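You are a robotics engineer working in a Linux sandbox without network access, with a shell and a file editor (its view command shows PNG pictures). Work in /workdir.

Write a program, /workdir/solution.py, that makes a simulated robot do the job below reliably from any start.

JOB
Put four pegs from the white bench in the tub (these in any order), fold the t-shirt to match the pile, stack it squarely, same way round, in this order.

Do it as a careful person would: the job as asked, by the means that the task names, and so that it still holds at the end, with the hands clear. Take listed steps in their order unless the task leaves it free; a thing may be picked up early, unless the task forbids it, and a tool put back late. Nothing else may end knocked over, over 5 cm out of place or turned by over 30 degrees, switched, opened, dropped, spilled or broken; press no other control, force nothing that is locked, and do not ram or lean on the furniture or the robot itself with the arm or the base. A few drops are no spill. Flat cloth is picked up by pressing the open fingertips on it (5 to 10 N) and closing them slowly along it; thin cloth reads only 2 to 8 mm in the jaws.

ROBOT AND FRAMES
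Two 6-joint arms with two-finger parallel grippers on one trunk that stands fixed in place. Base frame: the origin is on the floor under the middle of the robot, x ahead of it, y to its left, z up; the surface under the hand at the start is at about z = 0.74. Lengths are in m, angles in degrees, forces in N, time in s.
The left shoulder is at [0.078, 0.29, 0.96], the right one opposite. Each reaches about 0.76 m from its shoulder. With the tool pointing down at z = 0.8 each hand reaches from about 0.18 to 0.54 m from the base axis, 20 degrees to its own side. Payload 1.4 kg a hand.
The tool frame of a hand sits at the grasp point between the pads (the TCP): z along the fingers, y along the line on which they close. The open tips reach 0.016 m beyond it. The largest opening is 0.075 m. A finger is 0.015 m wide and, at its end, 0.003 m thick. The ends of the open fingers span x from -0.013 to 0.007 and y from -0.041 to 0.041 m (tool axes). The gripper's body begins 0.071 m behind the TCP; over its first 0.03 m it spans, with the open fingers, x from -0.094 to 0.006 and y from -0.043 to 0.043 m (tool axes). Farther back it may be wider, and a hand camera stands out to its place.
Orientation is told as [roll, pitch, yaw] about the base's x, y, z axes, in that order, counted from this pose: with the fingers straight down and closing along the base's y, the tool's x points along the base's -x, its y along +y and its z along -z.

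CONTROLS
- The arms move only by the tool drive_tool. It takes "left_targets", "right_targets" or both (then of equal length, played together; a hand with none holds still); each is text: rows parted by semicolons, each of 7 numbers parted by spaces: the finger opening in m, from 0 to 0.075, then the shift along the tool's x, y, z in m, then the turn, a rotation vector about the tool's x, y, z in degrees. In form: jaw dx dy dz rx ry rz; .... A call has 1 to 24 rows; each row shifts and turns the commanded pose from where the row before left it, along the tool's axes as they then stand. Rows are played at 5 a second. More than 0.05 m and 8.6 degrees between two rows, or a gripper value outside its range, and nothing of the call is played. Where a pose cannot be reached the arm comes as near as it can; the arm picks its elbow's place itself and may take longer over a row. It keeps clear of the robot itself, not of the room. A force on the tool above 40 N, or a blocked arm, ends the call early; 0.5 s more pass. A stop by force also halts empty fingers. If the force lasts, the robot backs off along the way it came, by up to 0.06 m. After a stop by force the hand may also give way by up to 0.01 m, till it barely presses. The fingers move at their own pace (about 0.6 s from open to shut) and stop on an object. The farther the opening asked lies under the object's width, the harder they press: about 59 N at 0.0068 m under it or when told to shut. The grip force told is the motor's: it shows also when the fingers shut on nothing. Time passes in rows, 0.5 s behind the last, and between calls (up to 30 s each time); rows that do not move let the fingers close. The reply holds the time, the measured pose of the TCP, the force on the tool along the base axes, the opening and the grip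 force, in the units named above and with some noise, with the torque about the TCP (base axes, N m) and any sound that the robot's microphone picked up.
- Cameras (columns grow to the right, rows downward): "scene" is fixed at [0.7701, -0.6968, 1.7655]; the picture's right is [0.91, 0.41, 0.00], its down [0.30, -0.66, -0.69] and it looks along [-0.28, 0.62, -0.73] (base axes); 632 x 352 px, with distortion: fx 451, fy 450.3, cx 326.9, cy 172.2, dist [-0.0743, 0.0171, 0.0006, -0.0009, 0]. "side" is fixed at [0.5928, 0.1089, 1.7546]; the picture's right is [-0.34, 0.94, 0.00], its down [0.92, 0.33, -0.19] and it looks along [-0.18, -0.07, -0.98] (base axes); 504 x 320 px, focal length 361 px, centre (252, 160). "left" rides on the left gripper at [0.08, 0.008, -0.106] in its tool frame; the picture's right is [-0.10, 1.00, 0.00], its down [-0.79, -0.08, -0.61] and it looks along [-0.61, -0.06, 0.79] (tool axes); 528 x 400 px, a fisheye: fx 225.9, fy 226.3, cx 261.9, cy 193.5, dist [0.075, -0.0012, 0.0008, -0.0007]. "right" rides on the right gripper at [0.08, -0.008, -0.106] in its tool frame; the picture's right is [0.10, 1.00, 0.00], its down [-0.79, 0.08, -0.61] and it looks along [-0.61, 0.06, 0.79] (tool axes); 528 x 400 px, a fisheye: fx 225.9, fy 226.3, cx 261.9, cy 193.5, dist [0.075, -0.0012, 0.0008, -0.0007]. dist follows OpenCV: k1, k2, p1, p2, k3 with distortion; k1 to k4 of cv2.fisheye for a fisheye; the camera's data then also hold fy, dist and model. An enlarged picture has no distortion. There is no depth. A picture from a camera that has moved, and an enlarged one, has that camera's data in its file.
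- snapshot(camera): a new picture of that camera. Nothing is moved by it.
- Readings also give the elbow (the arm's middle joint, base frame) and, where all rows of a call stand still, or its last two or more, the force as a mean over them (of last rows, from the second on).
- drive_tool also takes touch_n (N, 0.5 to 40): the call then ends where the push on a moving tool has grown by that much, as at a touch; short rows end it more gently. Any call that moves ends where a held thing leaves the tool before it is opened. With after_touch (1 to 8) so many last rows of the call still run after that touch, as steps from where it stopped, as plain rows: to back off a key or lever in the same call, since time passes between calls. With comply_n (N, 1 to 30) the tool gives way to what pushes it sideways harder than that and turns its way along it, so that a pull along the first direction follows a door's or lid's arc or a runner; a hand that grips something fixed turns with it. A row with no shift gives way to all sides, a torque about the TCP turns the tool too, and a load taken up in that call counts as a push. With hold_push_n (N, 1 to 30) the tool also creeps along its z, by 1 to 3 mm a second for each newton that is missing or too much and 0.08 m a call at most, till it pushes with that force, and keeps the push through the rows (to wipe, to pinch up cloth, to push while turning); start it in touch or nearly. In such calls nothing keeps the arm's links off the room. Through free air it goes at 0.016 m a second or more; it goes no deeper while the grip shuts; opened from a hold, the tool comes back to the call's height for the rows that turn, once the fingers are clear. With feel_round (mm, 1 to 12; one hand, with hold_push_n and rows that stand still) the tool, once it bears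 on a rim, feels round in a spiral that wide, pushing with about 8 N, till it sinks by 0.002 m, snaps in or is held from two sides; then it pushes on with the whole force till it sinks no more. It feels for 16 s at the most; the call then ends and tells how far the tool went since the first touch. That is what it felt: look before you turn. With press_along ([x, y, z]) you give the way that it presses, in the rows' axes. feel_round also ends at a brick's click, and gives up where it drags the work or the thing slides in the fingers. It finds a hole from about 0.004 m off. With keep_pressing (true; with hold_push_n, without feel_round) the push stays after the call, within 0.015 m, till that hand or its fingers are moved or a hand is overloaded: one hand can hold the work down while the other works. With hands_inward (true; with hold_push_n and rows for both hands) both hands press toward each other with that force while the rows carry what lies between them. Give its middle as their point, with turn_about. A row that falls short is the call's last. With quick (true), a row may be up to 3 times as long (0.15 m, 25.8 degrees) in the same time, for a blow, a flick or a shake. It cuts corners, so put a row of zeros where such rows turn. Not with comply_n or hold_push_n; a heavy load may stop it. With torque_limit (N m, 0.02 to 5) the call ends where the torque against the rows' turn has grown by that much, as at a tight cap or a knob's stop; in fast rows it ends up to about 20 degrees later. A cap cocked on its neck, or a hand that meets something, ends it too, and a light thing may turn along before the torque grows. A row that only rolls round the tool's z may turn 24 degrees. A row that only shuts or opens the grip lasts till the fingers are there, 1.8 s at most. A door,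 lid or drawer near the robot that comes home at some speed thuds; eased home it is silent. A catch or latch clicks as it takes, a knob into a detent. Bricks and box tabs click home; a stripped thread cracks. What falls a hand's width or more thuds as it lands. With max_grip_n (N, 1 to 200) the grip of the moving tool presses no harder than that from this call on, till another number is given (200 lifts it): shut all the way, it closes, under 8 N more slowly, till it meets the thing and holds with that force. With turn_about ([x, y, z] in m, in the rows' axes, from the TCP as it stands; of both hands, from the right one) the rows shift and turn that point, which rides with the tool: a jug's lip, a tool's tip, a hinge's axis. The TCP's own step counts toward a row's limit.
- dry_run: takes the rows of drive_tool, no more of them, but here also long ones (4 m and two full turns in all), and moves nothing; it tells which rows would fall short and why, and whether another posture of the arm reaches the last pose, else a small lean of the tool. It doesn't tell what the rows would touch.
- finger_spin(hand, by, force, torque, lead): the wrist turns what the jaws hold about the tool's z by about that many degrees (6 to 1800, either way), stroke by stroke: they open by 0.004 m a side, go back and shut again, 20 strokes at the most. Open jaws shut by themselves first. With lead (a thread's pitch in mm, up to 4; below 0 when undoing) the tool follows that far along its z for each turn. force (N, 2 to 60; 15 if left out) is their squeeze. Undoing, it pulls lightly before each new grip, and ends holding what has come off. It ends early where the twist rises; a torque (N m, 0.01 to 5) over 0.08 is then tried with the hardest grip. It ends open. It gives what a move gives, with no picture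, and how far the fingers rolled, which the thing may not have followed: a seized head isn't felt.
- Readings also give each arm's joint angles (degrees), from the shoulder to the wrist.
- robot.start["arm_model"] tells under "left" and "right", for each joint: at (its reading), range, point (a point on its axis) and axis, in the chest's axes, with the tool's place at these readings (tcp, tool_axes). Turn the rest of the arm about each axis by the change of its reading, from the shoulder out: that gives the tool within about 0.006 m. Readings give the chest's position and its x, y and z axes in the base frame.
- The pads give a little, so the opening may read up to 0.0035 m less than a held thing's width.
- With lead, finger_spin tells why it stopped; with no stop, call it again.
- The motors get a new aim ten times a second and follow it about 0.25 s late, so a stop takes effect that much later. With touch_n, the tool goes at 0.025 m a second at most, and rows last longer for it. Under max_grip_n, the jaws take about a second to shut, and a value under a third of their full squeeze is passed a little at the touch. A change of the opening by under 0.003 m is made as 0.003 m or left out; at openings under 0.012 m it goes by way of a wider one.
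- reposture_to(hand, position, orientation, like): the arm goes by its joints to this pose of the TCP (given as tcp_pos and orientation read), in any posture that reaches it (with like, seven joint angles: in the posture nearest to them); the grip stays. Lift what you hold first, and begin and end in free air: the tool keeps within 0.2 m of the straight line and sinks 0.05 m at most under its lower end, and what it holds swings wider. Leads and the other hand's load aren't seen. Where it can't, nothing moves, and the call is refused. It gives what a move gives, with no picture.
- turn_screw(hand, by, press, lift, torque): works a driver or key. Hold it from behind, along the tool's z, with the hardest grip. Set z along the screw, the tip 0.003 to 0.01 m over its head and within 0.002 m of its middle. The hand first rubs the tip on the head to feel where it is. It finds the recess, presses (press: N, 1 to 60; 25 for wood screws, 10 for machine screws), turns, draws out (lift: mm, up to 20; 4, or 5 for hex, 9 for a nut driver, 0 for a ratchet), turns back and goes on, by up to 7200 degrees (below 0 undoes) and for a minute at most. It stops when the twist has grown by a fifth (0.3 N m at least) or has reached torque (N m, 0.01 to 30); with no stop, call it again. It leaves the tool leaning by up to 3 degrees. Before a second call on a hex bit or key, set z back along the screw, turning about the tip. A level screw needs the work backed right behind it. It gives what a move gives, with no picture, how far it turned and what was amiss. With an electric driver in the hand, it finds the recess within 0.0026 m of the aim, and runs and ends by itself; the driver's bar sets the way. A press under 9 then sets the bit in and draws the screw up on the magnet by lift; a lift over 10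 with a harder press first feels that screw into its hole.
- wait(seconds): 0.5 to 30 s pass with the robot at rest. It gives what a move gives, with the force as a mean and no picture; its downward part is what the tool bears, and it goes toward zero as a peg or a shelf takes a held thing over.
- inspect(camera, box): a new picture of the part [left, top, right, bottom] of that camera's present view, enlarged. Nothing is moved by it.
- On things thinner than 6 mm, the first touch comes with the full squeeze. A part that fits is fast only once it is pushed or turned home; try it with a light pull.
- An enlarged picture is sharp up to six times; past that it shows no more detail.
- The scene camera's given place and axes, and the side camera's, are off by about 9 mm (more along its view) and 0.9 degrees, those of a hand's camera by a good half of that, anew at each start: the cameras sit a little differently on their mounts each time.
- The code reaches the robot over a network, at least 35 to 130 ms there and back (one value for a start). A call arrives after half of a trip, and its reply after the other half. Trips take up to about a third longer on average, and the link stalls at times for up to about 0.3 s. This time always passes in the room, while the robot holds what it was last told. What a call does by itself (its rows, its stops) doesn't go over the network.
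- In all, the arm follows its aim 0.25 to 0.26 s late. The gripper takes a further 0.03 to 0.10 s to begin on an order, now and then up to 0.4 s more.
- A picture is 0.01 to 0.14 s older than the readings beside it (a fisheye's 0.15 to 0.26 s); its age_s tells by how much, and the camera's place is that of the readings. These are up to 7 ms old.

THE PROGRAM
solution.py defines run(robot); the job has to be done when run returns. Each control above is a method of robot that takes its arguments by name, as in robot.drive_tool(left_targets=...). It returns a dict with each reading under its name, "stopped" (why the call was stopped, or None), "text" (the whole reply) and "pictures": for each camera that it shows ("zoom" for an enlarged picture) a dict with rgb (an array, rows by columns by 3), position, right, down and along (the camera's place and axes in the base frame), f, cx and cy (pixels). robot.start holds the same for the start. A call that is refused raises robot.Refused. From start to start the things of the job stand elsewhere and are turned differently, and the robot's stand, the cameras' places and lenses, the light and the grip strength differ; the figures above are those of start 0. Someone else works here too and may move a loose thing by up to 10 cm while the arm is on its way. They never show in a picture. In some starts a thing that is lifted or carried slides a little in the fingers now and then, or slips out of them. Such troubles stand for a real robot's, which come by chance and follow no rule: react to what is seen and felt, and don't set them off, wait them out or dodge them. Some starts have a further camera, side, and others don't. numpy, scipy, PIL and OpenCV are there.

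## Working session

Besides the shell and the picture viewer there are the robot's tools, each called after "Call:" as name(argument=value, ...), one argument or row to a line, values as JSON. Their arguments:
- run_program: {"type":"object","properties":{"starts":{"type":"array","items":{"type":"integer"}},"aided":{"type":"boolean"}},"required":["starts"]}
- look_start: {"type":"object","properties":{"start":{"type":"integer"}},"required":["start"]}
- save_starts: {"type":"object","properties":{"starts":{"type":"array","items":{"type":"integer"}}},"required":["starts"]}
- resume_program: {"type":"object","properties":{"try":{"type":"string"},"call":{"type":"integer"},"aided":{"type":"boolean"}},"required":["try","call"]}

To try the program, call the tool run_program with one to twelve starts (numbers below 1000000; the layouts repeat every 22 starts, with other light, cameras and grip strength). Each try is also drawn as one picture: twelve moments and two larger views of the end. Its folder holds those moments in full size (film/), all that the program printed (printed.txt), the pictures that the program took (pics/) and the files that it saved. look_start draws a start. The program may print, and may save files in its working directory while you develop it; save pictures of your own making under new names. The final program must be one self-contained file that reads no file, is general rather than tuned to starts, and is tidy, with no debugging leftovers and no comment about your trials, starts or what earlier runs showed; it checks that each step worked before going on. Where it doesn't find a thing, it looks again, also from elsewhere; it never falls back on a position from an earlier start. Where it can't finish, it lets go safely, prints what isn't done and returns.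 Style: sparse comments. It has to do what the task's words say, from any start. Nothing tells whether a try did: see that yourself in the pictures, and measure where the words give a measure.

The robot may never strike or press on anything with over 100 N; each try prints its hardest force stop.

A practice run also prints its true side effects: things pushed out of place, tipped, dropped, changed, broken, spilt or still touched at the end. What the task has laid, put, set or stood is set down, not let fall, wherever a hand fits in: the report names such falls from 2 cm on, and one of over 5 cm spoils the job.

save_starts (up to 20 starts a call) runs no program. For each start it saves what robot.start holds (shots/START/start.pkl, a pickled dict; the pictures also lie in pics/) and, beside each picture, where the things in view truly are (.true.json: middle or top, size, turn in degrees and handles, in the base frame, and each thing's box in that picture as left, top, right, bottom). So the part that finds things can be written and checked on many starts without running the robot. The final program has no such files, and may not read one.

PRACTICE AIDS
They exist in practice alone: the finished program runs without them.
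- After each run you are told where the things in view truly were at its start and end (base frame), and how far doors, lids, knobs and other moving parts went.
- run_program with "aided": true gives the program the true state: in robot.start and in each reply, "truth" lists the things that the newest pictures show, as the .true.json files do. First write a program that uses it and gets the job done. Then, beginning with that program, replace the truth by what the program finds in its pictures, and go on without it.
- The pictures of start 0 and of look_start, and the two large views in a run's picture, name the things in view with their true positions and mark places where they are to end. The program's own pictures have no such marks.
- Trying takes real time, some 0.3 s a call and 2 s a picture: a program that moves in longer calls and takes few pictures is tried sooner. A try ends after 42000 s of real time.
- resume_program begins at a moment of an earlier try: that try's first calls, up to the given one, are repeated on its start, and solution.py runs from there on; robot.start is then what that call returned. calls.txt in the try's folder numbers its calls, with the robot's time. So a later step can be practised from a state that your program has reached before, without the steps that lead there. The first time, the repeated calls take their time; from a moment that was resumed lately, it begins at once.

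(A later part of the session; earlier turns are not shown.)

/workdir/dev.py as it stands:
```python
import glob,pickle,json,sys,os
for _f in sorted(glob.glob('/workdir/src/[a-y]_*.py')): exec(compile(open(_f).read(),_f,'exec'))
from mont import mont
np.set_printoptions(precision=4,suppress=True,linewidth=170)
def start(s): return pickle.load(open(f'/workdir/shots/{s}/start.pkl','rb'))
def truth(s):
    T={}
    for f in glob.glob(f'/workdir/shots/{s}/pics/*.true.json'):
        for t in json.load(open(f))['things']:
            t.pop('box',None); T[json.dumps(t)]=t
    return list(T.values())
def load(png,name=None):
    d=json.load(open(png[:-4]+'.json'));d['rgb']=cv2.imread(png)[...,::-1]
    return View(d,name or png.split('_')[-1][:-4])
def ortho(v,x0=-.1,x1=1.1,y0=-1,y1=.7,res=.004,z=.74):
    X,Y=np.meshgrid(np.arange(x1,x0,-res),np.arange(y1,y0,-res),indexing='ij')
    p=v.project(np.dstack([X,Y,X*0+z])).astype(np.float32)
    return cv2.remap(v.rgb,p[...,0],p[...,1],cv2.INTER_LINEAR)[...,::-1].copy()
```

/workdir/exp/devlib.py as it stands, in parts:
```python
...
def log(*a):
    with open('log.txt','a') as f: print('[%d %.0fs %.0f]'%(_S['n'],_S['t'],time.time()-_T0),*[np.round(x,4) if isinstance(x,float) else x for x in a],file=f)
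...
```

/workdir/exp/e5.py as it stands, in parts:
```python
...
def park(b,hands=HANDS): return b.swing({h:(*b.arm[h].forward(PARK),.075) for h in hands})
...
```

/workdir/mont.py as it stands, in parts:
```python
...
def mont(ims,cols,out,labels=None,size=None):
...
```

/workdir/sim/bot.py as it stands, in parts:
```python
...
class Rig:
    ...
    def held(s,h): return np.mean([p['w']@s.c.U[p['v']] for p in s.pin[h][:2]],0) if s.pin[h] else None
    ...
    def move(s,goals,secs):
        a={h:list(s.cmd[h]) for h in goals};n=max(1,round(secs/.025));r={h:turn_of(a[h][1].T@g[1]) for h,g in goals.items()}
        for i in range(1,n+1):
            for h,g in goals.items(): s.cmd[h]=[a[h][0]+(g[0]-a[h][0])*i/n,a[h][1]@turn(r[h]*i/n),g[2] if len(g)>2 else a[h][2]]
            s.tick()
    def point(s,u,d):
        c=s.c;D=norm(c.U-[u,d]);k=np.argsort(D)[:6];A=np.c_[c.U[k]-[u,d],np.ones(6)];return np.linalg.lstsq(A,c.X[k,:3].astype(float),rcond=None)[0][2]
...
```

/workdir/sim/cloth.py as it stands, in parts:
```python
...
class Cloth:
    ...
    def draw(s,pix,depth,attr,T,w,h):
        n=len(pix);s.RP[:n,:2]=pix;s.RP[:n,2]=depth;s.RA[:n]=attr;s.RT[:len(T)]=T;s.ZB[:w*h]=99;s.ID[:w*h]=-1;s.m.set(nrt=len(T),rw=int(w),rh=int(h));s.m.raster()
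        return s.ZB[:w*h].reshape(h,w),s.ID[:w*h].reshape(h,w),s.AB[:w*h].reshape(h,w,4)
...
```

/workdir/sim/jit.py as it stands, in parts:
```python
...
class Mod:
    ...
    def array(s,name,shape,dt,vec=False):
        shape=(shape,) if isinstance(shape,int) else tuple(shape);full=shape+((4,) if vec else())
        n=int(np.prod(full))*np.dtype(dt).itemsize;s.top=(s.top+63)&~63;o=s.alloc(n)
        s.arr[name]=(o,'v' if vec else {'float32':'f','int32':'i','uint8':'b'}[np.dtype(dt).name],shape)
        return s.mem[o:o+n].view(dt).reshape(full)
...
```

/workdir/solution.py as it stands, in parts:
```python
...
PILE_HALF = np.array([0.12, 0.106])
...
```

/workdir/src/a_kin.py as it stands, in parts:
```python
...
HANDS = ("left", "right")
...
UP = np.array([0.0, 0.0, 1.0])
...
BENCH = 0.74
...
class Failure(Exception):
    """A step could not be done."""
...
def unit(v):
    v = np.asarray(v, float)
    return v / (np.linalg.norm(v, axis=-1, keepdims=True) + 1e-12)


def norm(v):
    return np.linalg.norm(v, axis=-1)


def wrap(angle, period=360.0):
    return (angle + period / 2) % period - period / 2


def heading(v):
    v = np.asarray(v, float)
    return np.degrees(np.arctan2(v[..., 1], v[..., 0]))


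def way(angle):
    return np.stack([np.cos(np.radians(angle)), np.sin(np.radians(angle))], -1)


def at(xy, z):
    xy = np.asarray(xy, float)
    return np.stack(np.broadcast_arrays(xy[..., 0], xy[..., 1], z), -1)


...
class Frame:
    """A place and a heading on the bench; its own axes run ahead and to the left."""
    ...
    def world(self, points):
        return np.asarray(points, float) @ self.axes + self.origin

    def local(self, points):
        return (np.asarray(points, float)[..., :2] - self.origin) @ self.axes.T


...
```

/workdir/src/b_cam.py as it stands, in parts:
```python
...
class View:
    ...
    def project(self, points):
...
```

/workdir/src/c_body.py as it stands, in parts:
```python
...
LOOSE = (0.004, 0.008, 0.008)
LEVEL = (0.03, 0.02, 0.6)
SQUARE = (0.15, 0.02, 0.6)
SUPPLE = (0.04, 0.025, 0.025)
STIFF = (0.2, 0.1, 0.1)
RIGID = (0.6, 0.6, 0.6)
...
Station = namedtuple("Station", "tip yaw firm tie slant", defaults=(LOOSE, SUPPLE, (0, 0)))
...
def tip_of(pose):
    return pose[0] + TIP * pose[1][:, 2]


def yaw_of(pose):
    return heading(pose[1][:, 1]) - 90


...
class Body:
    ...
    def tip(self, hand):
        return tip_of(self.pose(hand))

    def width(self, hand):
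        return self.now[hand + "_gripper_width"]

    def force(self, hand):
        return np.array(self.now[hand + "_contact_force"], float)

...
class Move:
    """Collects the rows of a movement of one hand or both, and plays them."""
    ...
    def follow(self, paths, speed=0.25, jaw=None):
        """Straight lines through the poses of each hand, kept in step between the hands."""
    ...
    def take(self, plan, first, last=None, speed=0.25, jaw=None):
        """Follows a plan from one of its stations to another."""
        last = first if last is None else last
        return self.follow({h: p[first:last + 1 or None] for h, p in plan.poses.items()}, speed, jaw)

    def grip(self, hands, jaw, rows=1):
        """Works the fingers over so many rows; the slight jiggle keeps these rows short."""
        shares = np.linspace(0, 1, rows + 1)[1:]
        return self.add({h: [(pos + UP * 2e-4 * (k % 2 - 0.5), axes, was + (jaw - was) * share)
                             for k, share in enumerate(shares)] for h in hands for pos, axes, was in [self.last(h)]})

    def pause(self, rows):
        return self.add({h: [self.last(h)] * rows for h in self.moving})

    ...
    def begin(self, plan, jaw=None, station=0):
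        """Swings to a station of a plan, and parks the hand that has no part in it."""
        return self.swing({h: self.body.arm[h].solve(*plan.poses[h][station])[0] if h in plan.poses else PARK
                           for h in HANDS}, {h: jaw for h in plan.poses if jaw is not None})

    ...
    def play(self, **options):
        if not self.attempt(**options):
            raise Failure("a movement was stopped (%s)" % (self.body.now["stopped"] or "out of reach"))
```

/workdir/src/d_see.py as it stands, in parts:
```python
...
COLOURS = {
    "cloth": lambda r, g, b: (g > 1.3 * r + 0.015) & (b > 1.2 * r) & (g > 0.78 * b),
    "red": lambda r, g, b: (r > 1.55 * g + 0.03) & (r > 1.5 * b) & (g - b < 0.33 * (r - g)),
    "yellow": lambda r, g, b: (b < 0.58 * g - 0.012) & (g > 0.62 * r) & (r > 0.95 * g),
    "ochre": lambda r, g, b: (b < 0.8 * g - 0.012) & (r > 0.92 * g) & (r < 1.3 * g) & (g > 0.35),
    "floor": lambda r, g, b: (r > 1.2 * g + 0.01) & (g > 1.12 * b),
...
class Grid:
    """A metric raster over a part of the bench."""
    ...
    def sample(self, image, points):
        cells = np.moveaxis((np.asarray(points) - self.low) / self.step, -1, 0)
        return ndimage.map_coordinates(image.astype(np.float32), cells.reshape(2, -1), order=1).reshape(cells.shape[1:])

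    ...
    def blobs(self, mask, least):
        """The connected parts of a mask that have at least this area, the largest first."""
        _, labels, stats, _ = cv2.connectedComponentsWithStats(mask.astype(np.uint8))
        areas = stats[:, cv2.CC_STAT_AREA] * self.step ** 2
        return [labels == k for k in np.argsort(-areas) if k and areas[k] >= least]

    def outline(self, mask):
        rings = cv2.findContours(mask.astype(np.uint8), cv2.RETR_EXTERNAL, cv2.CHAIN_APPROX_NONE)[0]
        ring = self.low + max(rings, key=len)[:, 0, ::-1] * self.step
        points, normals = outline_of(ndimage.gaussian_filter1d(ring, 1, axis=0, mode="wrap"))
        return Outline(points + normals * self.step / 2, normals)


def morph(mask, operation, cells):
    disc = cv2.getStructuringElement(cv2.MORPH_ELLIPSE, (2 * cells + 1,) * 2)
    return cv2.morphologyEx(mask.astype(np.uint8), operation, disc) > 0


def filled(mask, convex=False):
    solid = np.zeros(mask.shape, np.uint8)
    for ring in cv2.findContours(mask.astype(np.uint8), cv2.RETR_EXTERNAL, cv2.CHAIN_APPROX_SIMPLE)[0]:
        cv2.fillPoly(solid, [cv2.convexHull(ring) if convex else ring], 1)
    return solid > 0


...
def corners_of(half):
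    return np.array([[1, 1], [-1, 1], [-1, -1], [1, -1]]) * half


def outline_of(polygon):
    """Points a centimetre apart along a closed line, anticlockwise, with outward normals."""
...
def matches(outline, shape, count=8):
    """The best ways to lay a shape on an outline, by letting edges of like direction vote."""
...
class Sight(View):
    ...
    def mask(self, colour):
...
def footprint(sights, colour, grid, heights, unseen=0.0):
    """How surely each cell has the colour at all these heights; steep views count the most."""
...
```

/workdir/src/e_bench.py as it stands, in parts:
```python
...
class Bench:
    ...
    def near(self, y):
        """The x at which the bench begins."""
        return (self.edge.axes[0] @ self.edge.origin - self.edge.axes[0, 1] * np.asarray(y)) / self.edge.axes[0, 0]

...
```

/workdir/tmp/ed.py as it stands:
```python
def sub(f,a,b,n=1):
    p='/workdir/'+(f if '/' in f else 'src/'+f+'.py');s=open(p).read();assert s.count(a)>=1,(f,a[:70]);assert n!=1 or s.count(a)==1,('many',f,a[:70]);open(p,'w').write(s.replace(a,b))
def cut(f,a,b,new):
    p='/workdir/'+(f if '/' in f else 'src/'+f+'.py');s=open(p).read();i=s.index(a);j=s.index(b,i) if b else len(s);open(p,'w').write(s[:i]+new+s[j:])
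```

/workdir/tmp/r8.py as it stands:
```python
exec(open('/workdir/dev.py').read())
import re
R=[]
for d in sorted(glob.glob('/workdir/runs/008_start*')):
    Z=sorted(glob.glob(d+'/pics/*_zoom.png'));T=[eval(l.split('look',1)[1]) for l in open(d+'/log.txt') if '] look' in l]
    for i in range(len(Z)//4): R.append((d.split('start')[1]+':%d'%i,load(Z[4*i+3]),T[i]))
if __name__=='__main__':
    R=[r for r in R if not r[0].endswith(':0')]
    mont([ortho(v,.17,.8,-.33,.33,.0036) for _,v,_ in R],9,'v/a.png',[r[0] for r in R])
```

View /workdir/v/a.png

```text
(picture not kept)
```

```bash
cd /workdir; export OPENBLAS_NUM_THREADS=1; cat > src/g_shape.py <<'E'
# ---------------------------------------------------------------- the shirt's shape

# Places on the flat shirt: toward the collar and to the side, from its middle.
SLEEVE = np.array([0.114, 0.269])
HEM = np.array([-0.23, 0.177])
SIDE = np.array([HEM, (0.033, 0.175), (0.022, 0.211), SLEEVE, (0.189, 0.151), (0.23, 0.055), (0.21, 0.015)])
FOLDED_SIDE = np.array([(HEM[0], PILE_HALF[1]), (0.208, PILE_HALF[1]), *SIDE[-2:]])
MIRROR = np.array([1, -1])
FLAT = outline_of(np.vstack([SIDE, SIDE[::-1] * MIRROR]))
ONE_SIDE_IN = outline_of(np.vstack([FOLDED_SIDE, SIDE[::-1] * MIRROR]))
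INSET = 0.03

Pinch = namedtuple("Pinch", "point outward")


class Shape:
    """The cloth as seen from above."""

    def __init__(self, grid, mask):
        self.cells, self.area = grid.xy[mask], mask.sum() * grid.step ** 2
        self.outline = grid.outline(mask)
        self.points = self.outline.points
        bend = ndimage.gaussian_filter1d(self.bend(3), 0.7, mode="wrap")
        self.corners = np.flatnonzero((bend == ndimage.maximum_filter1d(bend, 7, mode="wrap")) & (bend > 24))

    def bend(self, reach):
        """How sharply the outline turns at each point, over so many centimetres either way."""
        points = self.points
        return wrap(heading(np.roll(points, -reach, 0) - points) - heading(points - np.roll(points, reach, 0)))

    def pinch(self, corner):
        outward = heading(corner - self.cells[norm(self.cells - corner) < 0.06].mean(0))
        return Pinch(corner - INSET * way(outward), outward)

    def corner_near(self, place):
        corners = self.points[self.corners]
        return corners[np.argmin(norm(corners - place))]

    def hems(self):
        """The pairs of corners that could be the ends of the hem, each with how unlike one it is."""
        bend, count = self.bend(8), len(self.points)
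        for i, j in itertools.permutations(self.corners, 2):
            edge = self.points[(i + np.arange((j - i) % count + 1)) % count]
            length, bow = abs(Frame(edge[0], heading(edge[-1] - edge[0])).local(edge)).max(0)
            flaws = np.r_[(length - 0.34) / 0.1, bow / 0.035, (bend[[i, j]] - 88) / 32]
            if abs(flaws).max() < 1 and length < 0.39:
                yield norm(flaws), self.points[[i, j]]
E
cat > tmp/x3.py <<'E'
exec(open('/workdir/tmp/r8.py').read().split("if __name__")[0])
import time
G=Grid((.17,-.33),(.8,.33),.003);ims=[];L=[]
def mask_of(v):
    im=cv2.remap(v.rgb,v.project(at(G.xy,.749)).astype(np.float32),None,1).astype(float);p=im.reshape(-1,3);w=np.median(p[p.min(1)>=np.percentile(p.min(1),80)],0)
    m=COLOURS['cloth'](*np.moveaxis(im/w,-1,0));return im,filled(G.blobs(morph(filled(morph(m,cv2.MORPH_CLOSE,1)),cv2.MORPH_OPEN,1),.005)[0])
px=lambda p:np.int32((np.array([.8,.33])-p)[...,::-1]/.003)
for n,v,T in R:
    if n.endswith(':0'): continue
    im,m=mask_of(v);im=np.ascontiguousarray(im[::-1,::-1,::-1],np.uint8);t=time.time();S=Shape(G,m);M=matches(S.outline,FLAT)[0];H=sorted(S.hems(),key=lambda h:h[0]);t=time.time()-t
    cv2.polylines(im,[px(M.frame.world(FLAT.points))],True,(0,0,255))
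    for c in S.corners: cv2.circle(im,tuple(px(S.points[c])),3,(255,0,0),-1)
    for f,p in H[:1]: cv2.polylines(im,[px(p)],False,(0,255,255),2)
    ims.append(im);L.append('%.2f %.3f %s'%(M.score,S.area,'%.1f'%H[0][0] if H else ''))
print(t,len(FLAT.points),cv2.contourArea(np.float32(FLAT.points)));mont(ims,8,'v/a.png',L)
E
python3 tmp/x3.py
```

```text
0.0258181095123291 178 0.17100430458181037
```

View /workdir/v/a.png

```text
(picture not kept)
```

```bash
cd /workdir; export OPENBLAS_NUM_THREADS=1; cat > src/h_hold.py <<'E'
# ---------------------------------------------------------------- holding cloth

PINCH_JAW = 0.042
PINCH_DEPTH = 0.012
CLOTH_READS = 0.0012


class Miss(Failure):
    """A step failed before it had changed anything."""


def swivel(pair):
    """How far the line between the two hands is turned from straight across."""
    return wrap(heading(pair[0] - pair[1]) - 90)


def abreast(xy, z, span, turned=0.0):
    """Places for the two hands on either side of a point."""
    return at(np.asarray(xy) + np.outer([0.5, -0.5], span * way(90 + turned)), np.asarray(z, float))


def arc(first, last, height, count=6):
    """A course over a bow of this height."""
    angles = np.linspace(0, np.pi, count + 1)[1:]
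    return [first + (last - first) * (1 - np.cos(a)) / 2 + np.outer(height, UP) * np.sin(a) for a in angles]


class Hold:
    """Both hands' pinch on the cloth. A course lists pairs of places for the left and the right fingertips."""

    def __init__(self, body, pinches, course, firm=LEVEL, floor=BENCH, jaw=PINCH_JAW):
        points, outward = (np.array(column, float) for column in zip(*pinches))
        self.body, self.jaw, self.twist = body, jaw, outward - 90 - swivel(points)
        for ahead, flips in ((course[-1:], (0, 180)), (course, (0,))):
            closing = way(self.twist + 90 + swivel(points))
            spots = points + closing * jaw / 2 * np.clip(1.5 * (closing * way(outward)).sum(1, keepdims=True), -1, 1)
            steps = [(at(spots, floor + 0.11), LOOSE, SUPPLE), (at(spots, floor + 0.025), LOOSE, STIFF),
                     (at(spots, floor - PINCH_DEPTH), firm, RIGID)]
            self.plan = self.through(steps + [(pair, LOOSE, SUPPLE) for pair in ahead], jaw, flips)
            if not self.plan:
                break
            self.twist = np.array([yaw_of(self.plan.poses[h][2]) for h in HANDS]) - swivel(points)
            if len(flips) > 1:
                self.cost = self.plan.cost

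    def through(self, steps, jaw, flips=(0,)):
        return self.body.plan({h: [Station(pair[i], self.twist[i] + swivel(pair), firm, tie) for pair, firm, tie in steps]
                               for i, h in enumerate(HANDS)}, jaw, flips)

    def onward(self, course):
        """A plan for a further course, from where the hands are."""
        plan = self.through([(pair, LOOSE, SUPPLE) for pair in course], 0.01)
        if not plan:
            raise Failure("the hands cannot carry the cloth there")
        return plan

    def tips(self):
        return np.array([self.body.tip(h) for h in HANDS])

    def gripping(self):
        return min(self.body.width(h) for h in HANDS) > CLOTH_READS

    def pinch(self):
        plan = self.plan
        Move(self.body).begin(plan, self.jaw).take(plan, 1, speed=0.25).take(plan, 2, speed=0.07).pause(1) \
            .grip(HANDS, 0, 4).play()
        log("pinched", self.tips().tolist(), [self.body.width(h) for h in HANDS], [self.body.force(h)[2] for h in HANDS])  #DEV
        held("pinch")  #DEV
        if not self.gripping():
            raise Miss("the fingers missed the cloth")

    def release(self, move, away=(0, 0)):
        """Ends a movement by opening the fingers and drawing them up."""
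        ends = {h: move.last(h) for h in HANDS}
        move.pause(1).grip(HANDS, 0.028, 2).pause(1)
        move.follow({h: [(pos + at(away, 0.05), axes)] for h, (pos, axes, _) in ends.items()}, 0.14)
        above = self.through([(np.array([tip_of(move.last(h)) + 0.08 * UP for h in HANDS]), LOOSE, SUPPLE)], 0.03)
        (move.take(above, 0, speed=0.3) if above else move).park().play()
E
cat > src/i_shirt.py <<'E'
# ---------------------------------------------------------------- spreading and folding

HANG = np.array([0.42, 1.23])
FLING = np.array([0.69, 1.21])
WIDEST = 0.54
SLEEVE_GRIP = SLEEVE - INSET * way(77)
HEM_GRIP = HEM - INSET * way(135)


class Shirt:
    """Takes the shirt from loose, through one side and both sides folded in, to a packet."""

    def __init__(self, bench):
        self.bench, self.body = bench, bench.body
        self.stage, self.held, self.face_up = "loose", None, None
        self.dice = np.random.default_rng(0)

    def work(self):
        """One step, chosen by how the shirt lies after the last one."""
        shape, stage = Shape(self.bench.grid, self.bench.shirt), self.stage
        self.stage = "loose"
        try:
            if stage == "one side" and (found := self.one_side_in(shape)):
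                self.fold_far_side(*found)
            elif stage == "strip" and (found := self.strip(shape)):
                self.fold_in_half(found)
            else:
                self.spread(shape)
        except Miss:
            self.stage = stage
            raise

    def lane(self):
        """The y on which the shirt is laid out, between the pile and the tub."""
        return np.clip(self.bench.pile.world(corners_of(PILE_HALF))[:, 1].max() + 0.3, 0.02, 0.08)

    def print_shows(self):
        grid = Grid((0.2, -0.4), (0.85, 0.4), 0.005)
        white, ochre = (footprint(self.bench.sights, colour, grid, [BENCH + 0.008]) for colour in ("white", "ochre"))
        inner = self.bench.grid.sample(morph(self.bench.shirt, cv2.MORPH_ERODE, 5), grid.xy) > 0.5
        return ((white + ochre > 0.5) & inner).sum() * grid.step ** 2 > 0.0006

    def just_held(self, pair):
        return self.held is not None and norm(pair[:, None] - self.held).min(1).max() < 0.075

    def choices(self, shape):
        """Kinds of hold with their two corners, the most telling first."""
        match = max((matches(shape.outline, pattern, 6)[0] for pattern in (FLAT, ONE_SIDE_IN)), key=lambda m: m.score)
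        log("match", match.score, match.frame.origin, match.frame.yaw, shape.area)  #DEV
        draw(match.frame.world(FLAT.points))  #DEV
        if match.score > 0.75:
            sleeves, hems = (match.frame.world([place, place * MIRROR]) for place in (SLEEVE, HEM))
            for kind, places in [("side", pair) for pair in zip(sleeves, hems)] + [("hem", hems)]:
                pair = np.array([shape.corner_near(place) for place in places])
                if norm(pair - places).max() < 0.065:
                    yield kind, pair
        for flaw, pair in sorted(shape.hems(), key=lambda hem: hem[0]):
            if shape.area > 0.07 and not self.just_held(pair):
                yield "hem", pair
        pairs = shape.points[list(itertools.combinations(shape.corners, 2))]
        worth = [norm(p[0] - p[1]) - 0.25 * self.just_held(p) + self.dice.normal(0, 0.02) for p in pairs]
        for k in np.argsort(worth)[::-1]:
            yield "any", pairs[k]

    def spread(self, shape):
        """Takes two corners, lets the shirt hang from them and lays it out."""
        lane = self.lane()
        for kind, pair in self.choices(shape):
            pair = pair if kind == "side" or abs(swivel(pair)) < 90 else pair[::-1]
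            pinches = [shape.pinch(corner) for corner in pair]
            points = np.array([pinch.point for pinch in pinches])
            if abs(swivel(points)) > 125 or (self.bench.edge.local(points)[:, 0] < 0.012).any():
                continue
            span, heights = min(norm(points[0] - points[1]), WIDEST), HANG[1] + np.zeros(2)
            if kind == "side":
                span, heights = min(span, SLEEVE_GRIP[0] - HEM_GRIP[0]), heights + [0.06, -0.025]
            hold = Hold(self.body, pinches, [at(points, BENCH + 0.1),
                                             abreast((points.mean(0) + [HANG[0], lane]) / 2, 1.04, span, swivel(points) / 2),
                                             abreast([HANG[0], lane], heights, span)])
            log("choice", kind, points.tolist(), hold.plan and hold.cost)  #DEV
            if hold.plan:
                draw(points, kind, self.bench)  #DEV
                hold.pinch()
                self.held = None
                Move(self.body).take(hold.plan, 3, speed=0.25).take(hold.plan, 4, 5, speed=0.4).play()
                held("hang")  #DEV
                return self.lay_by_side(hold, span) if kind == "side" else self.lay_out(hold, self.stretch(hold, span), kind)
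        raise Failure("no two corners of the shirt are within reach")

    def stretch(self, hold, span):
        """Parts the hands until they lag behind, which shows that the cloth is taut; tells that span."""
        while True:
            reached = norm(np.subtract(*hold.tips()))
            log("stretch", span, reached)  #DEV
            if span - reached > 0.027 or span >= WIDEST or not hold.gripping():
                return reached - 0.35 * max(span - reached, 0)
            span += 0.06
            Move(self.body).take(hold.onward([abreast([HANG[0], self.lane()], HANG[1], span)]), 0).play()

    def lay_out(self, hold, span, kind):
        lane = self.lane()
        end = max(self.bench.near(lane + np.array([-0.2, 0.2])).max() + (0.05 if kind == "hem" else 0.025), 0.3 if kind == "hem" else 0.26)
        course = [abreast([x, lane], z, span) for x, z in (FLING, (0.55, 1.0), (end + 0.07, 0.82), (end, BENCH + 0.02))]
        plan = hold.onward(course)
        self.held = course[-1][:, :2]
        hold.release(Move(self.body).take(plan, 0, speed=0.5).take(plan, 1, 2, speed=0.45).take(plan, 3, speed=0.25))

    def lay_by_side(self, hold, span):
        """Lays the shirt crosswise by a sleeve and a hem corner, and folds that side in without letting go."""
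        lane = self.lane()
        crease = max(self.bench.near(lane + np.array([-0.23, 0.23])).max() + 0.02, 0.295)
        y = lane + SLEEVE_GRIP[0] - np.array([0, span])
        flaps = np.array([SLEEVE_GRIP[1], HEM_GRIP[1]]) - PILE_HALF[1]
        steps = [([0.66, 0.66], [1.28, 1.195]), ([0.53, 0.55], [1.1, 1.02]), (crease + [-0.045, -0.005], [0.94, 0.86]),
                 (crease + 0.1 * flaps, BENCH + 0.012 + flaps), (crease + 0.55 * flaps, BENCH + 0.015 + 0.65 * flaps),
                 (crease + flaps - 0.008, BENCH + 0.03 + 0 * flaps)]
        plan = hold.onward([np.c_[x, y, z] for x, z in steps])
        hold.release(Move(self.body).take(plan, 0, speed=0.45).take(plan, 1, 2, speed=0.35).pause(1).take(plan, 3, 5, speed=0.2), (0.02, 0))
        self.stage = "one side"

    def one_side_in(self, shape):
        """The shirt's frame and its near crease at hem and collar, if it lies face down with one side neatly in."""
        match = matches(shape.outline, ONE_SIDE_IN, 4)[0]
        local = match.frame.local(shape.points)
        edge = local[(local[:, 1] > 0.05) & (abs(local[:, 0] + 0.01) < 0.19)]
        if match.score < 0.9 or abs(match.frame.yaw - 90) > 30 or len(edge) < 20:
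            log("one side: no", match.score)  #DEV
            return None
        line = np.polyfit(*edge.T, 1)
        creases = np.polyval(line, [SLEEVE_GRIP[0], HEM_GRIP[0]])
        log("one side", match.score, match.frame.origin, match.frame.yaw, creases, abs(np.polyval(line, edge[:, 0]) - edge[:, 1]).max(), self.print_shows())  #DEV
        if abs(creases - PILE_HALF[1]).max() > 0.025 or self.print_shows():
            return None
        return match.frame, creases

    def fold_far_side(self, frame, creases):
        grips = np.array([SLEEVE_GRIP, HEM_GRIP]) * MIRROR
        lines = creases - 2 * PILE_HALF[1]
        ends = np.c_[grips[:, 0], 2 * lines - grips[:, 1] - 0.035]
        first, last = at(frame.world(grips), BENCH + 0.005), at(frame.world(ends), BENCH + 0.035)
        pinches = [Pinch(point, frame.yaw - angle) for point, angle in zip(first[:, :2], (77, 135))]
        draw(frame.world(ONE_SIDE_IN.points))  #DEV
        self.fold(pinches, arc(first, last, 0.35 * norm(last - first)))
        self.stage = "strip"

    def fold(self, pinches, course, firm=LEVEL):
        hold = Hold(self.body, pinches, course, firm)
        draw([pinch.point for pinch in pinches], "fold", self.bench)  #DEV
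        if not hold.plan:
            raise Failure("the hands cannot reach to fold")
        hold.pinch()
        hold.release(Move(self.body).take(hold.plan, 3, -1, speed=0.24), 0.015 * unit((course[-1] - course[0]).mean(0)[:2]))

    def strip(self, shape):
        box = squared(shape, 90)
        log("strip", box.frame.origin, box.frame.yaw, box.half, box.excess, box.fill)  #DEV
        return box if (abs(box.half - [0.222, PILE_HALF[1]]) < [0.025, 0.014]).all() and box.excess < 0.025 else None

    def fold_in_half(self, strip):
        """Lays the hem end over onto the shoulders."""
        frame, (length, width) = strip.frame, strip.half
        grips = np.array([[0.04 - length, side * (width - 0.04)] for side in (-1, 1)])
        first = at(frame.world(grips * [1, (width - 0.027) / (width - 0.04)]), BENCH + 0.005)
        last = first + at(frame.axes[0] * (2 * length - 0.08), 0.035)
        draw(frame.world(corners_of(strip.half)))  #DEV
        self.fold([Pinch(frame.world(grip), frame.yaw + 90 * np.sign(grip[1])) for grip in grips], arc(first, last, [0.12, 0.12]), SQUARE)
        self.stage = "packet"

    def packet(self):
        """The folded shirt's rectangle, if it is as neat and as large as those of the pile."""
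        box = squared(Shape(self.bench.grid, self.bench.shirt), 90)
        log("packet", box.frame.origin, box.frame.yaw, box.half, box.excess, box.fill)  #DEV
        return box if abs(box.half - PILE_HALF).max() < 0.02 and box.excess < 0.025 else None
E
cat >> src/g_shape.py <<'E'


def squared(shape, yaw):
    """The rectangle that the cloth's four sides mostly keep to, headed about this way."""
    best = None
    for trial in yaw + np.arange(-40, 40.1, 1):
        local = Frame((0, 0), trial).local(shape.points)
        sides = np.round((heading(shape.outline.normals) - trial) / 90).astype(int) % 4
        depth = (local * way(90 * sides)).sum(1)
        lines = np.array([np.median(np.r_[depth[sides == k], (local @ way(90 * k)).max()]) for k in range(4)])
        misfit = np.minimum(abs(depth - lines[sides]), 0.02).mean()
        if best is None or misfit < best[0]:
            best = misfit, Frame(Frame((0, 0), trial).world((lines[:2] - lines[2:]) / 2), trial), (lines[:2] + lines[2:]) / 2
    _, frame, half = best
    inside = (abs(frame.local(shape.cells)) < half).all(1).mean()
    return Box(frame, half, (abs(frame.local(shape.points)) - half).max(), shape.area * inside / (4 * half.prod()))
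E
cd tmp; python3 - <<'E'
from ed import *
sub('g_shape','''Pinch = namedtuple("Pinch", "point outward")
''','''Pinch = namedtuple("Pinch", "point outward")
Box = namedtuple("Box", "frame half excess fill")
''')
E
cd ..; cat exp/e5.py; cat runs/010_start16/log.txt | cut -c1-200
```

```text
PARK=[40,-28,56,81,84,98]
def join(*parts): return {h:sum((p[h] for p in parts),[]) for h in parts[0]}
def ends(p): return {h:r[-1][:2] for h,r in p.items()}
def park(b,hands=HANDS): return b.swing({h:(*b.arm[h].forward(PARK),.075) for h in hands})
def piles(b):
    b.play(b.swing({'right':(*b.leaning('right',[.36,-.52,1.02]),.075)}));v=View(b.robot.snapshot(camera='right')['pictures']['right'],'right');shot(b.robot,'side')
    X,Y=np.meshgrid(np.arange(.2,.8,.003),np.arange(-.9,-.36,.003),indexing='ij');p=v.project(np.dstack([X,Y,X*0+.775])).astype(np.float32)
    n=cv2.remap(v.rgb,p[...,0],p[...,1],cv2.INTER_LINEAR).astype(float);m=(n[...,1]>1.35*n[...,0]+3)&(n[...,2]>1.2*n[...,0])&(n[...,1]>.75*n[...,2])
    lab,k=ndimage.label(ndimage.binary_opening(m));m=lab==1+np.argmax(np.bincount(lab.ravel())[1:])
    c,sz,a=cv2.minAreaRect(np.c_[X[m],Y[m]].astype(np.float32));log('pile',np.array(c),np.array(sz),wrap(a,90));return Frame(c,wrap(a,90))
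def run(robot):
    robot=Spy(robot);b=Body(robot);sid=which(robot);k=[16,17,11,14].index(sid);h='right'
    b.play(park(b));F=piles(b)
    def stroke(a,e,z,yaw,spin=0,jaw=.075):
        P=lambda p,z,y=0:b.leaning(h,at(F.world(p),z),F.yaw+yaw+y)
        b.play(b.swing({h:(*P(a,.85),jaw)}));b.go({h:[P(a,z)]},.15);log('down',b.pose(h)[0],b.force(h))
        for s in(.5,1): b.go({h:[P(np.array(a)*(1-s)+np.array(e)*s,z,spin*s)]},.1,20);log('mid',b.pose(h)[0],b.aim[h][0],b.force(h))
        shot(robot,'right');b.go({h:[P(e,.86,spin)]})
    if k<2:
        stroke((0,-.15),(0,-.05),.763,90 if k else -80,jaw=.075);F=piles(b)
        stroke((0,0),(0,-.06),.78,0);F=piles(b)
    else:
        stroke((0,0),(-.04,.05),.77,0);F=piles(b)
        stroke((0,0),(0,0),.77,0,25);F=piles(b)
        stroke((0,.15),(0,.06),.763,80);F=piles(b)
    shot(robot,'right');t=things('peg tub')[0];log('tub',t);h='left';arm=b.arm[h];c=np.array(t['top']);best=None
    for a in range(4):
        T=Frame(c,t['yaw']+90*a);hx,hy=(.065,.055) if a%2==0 else(.055,.065)
        for sg in(-1,1):
            p=at(T.world([-hx+.035,sg*(hy-.002)]),.782)
            for lean in range(0,56,3):
                ax=facing(T.yaw,lean)
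                if min(arm.solve(p,ax)[1],arm.solve(p+UP*.05,ax)[1])>3:
                    if best is None or lean<best[0]: best=(lean,p,ax)
                    break
    log('tubgrip',best and best[:2])
    if best:
        _,p,ax=best;b.play(b.swing({h:(p+UP*.05,ax,.04)}));b.go({h:[(p,ax)]},.1);b.grip({h:0},max_grip_n=[15,200,30,200][k]);log(b.width(h),b.now['left_grasp_force'])
        d=at(-way(arm.bearing(p))*.08,.035);b.go({h:[(p+UP*.035,ax),(p+d,ax)]},.15);shot(robot,'right','scene');shot(robot,'left');log('carried',things('peg tub'),things('tub'),b.width(h),b.force(h))
        b.go({h:[(p+UP*.035,ax),(p,ax)]},.1);b.grip({h:.03});b.go({h:[(p+UP*.05,ax)]});b.play(park(b))
    D=[];rng=np.random.default_rng(k)
    for i in range(3):
        g=b.leaning('left',[rng.uniform(.3,.55),rng.uniform(-.05,.1),.92],rng.uniform(-90,40));b.play(park(b,['right']));b.play(b.swing({'left':(*g,.04)}))
        b.play(b.swing({'right':(*b.leaning('right',[.42,-.36,.92],0),.04)}))
        for j in range(25):
            try: e=b.leaning('right',g[0]+at(way(rng.uniform(-160,-20))*rng.uniform(.1,.22),0),rng.uniform(-50,100))
            except Failure: continue
            p,ax=b.aim['right'];row=' '.join('%.5f'%v for v in(.04,*(ax.T@(e[0]-p)),*turn_of(ax.T@e[1])))
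            D.append((b.pose('left'),b.aim['right'],e,robot.dry_run(right_targets=row)['text']))
    pickle.dump(D,open('dry.pkl','wb'));b.play(park(b))
[4 4s 10] pile [ 0.416 -0.532] [0.239 0.21 ] 11.7683
[6 6s 15] down [ 0.449 -0.68   0.768] [-3.1  3.5  0.8]
[7 8s 19] mid [ 0.442 -0.638  0.768] [ 0.437 -0.629  0.763] [ 5.7 -6.  -0.1]
[8 9s 24] mid [ 0.43  -0.588  0.763] [ 0.427 -0.58   0.763] [ 2.9 -2.6 -0.8]
[13 12s 35] pile [ 0.379 -0.479] [0.233 0.203] 24.2278
[15 15s 39] down [ 0.383 -0.481  0.793] [ 0.8 -0.2 10.7]
[16 16s 43] mid [ 0.387 -0.499  0.793] [ 0.391 -0.506  0.78 ] [-2.2  2.4  5.6]
[17 17s 47] mid [ 0.398 -0.524  0.794] [ 0.403 -0.534  0.78 ] [-2.1  3.   5.4]
[22 19s 56] pile [ 0.397 -0.519] [0.235 0.209] 23.4986
[23 19s 57] tub {'name': 'peg tub', 'top': [0.57, 0.369, 0.744], 'size': [0.124, 0.104], 'yaw': -135.0}
[23 19s 57] tubgrip (0, array([0.511, 0.339, 0.782]))
[26 27s 72] 0.0027 18.9
[30 28s 82] carried [{'name': 'peg tub', 'top': [0.487, 0.365, 0.773], 'size': [0.124, 0.104], 'yaw': -133.0}] [{'name': 'tub', 'centre': [0.487, 0.366, 0.794], 'size': [0.13, 0.11, 0.05], 'yaw': -133
```

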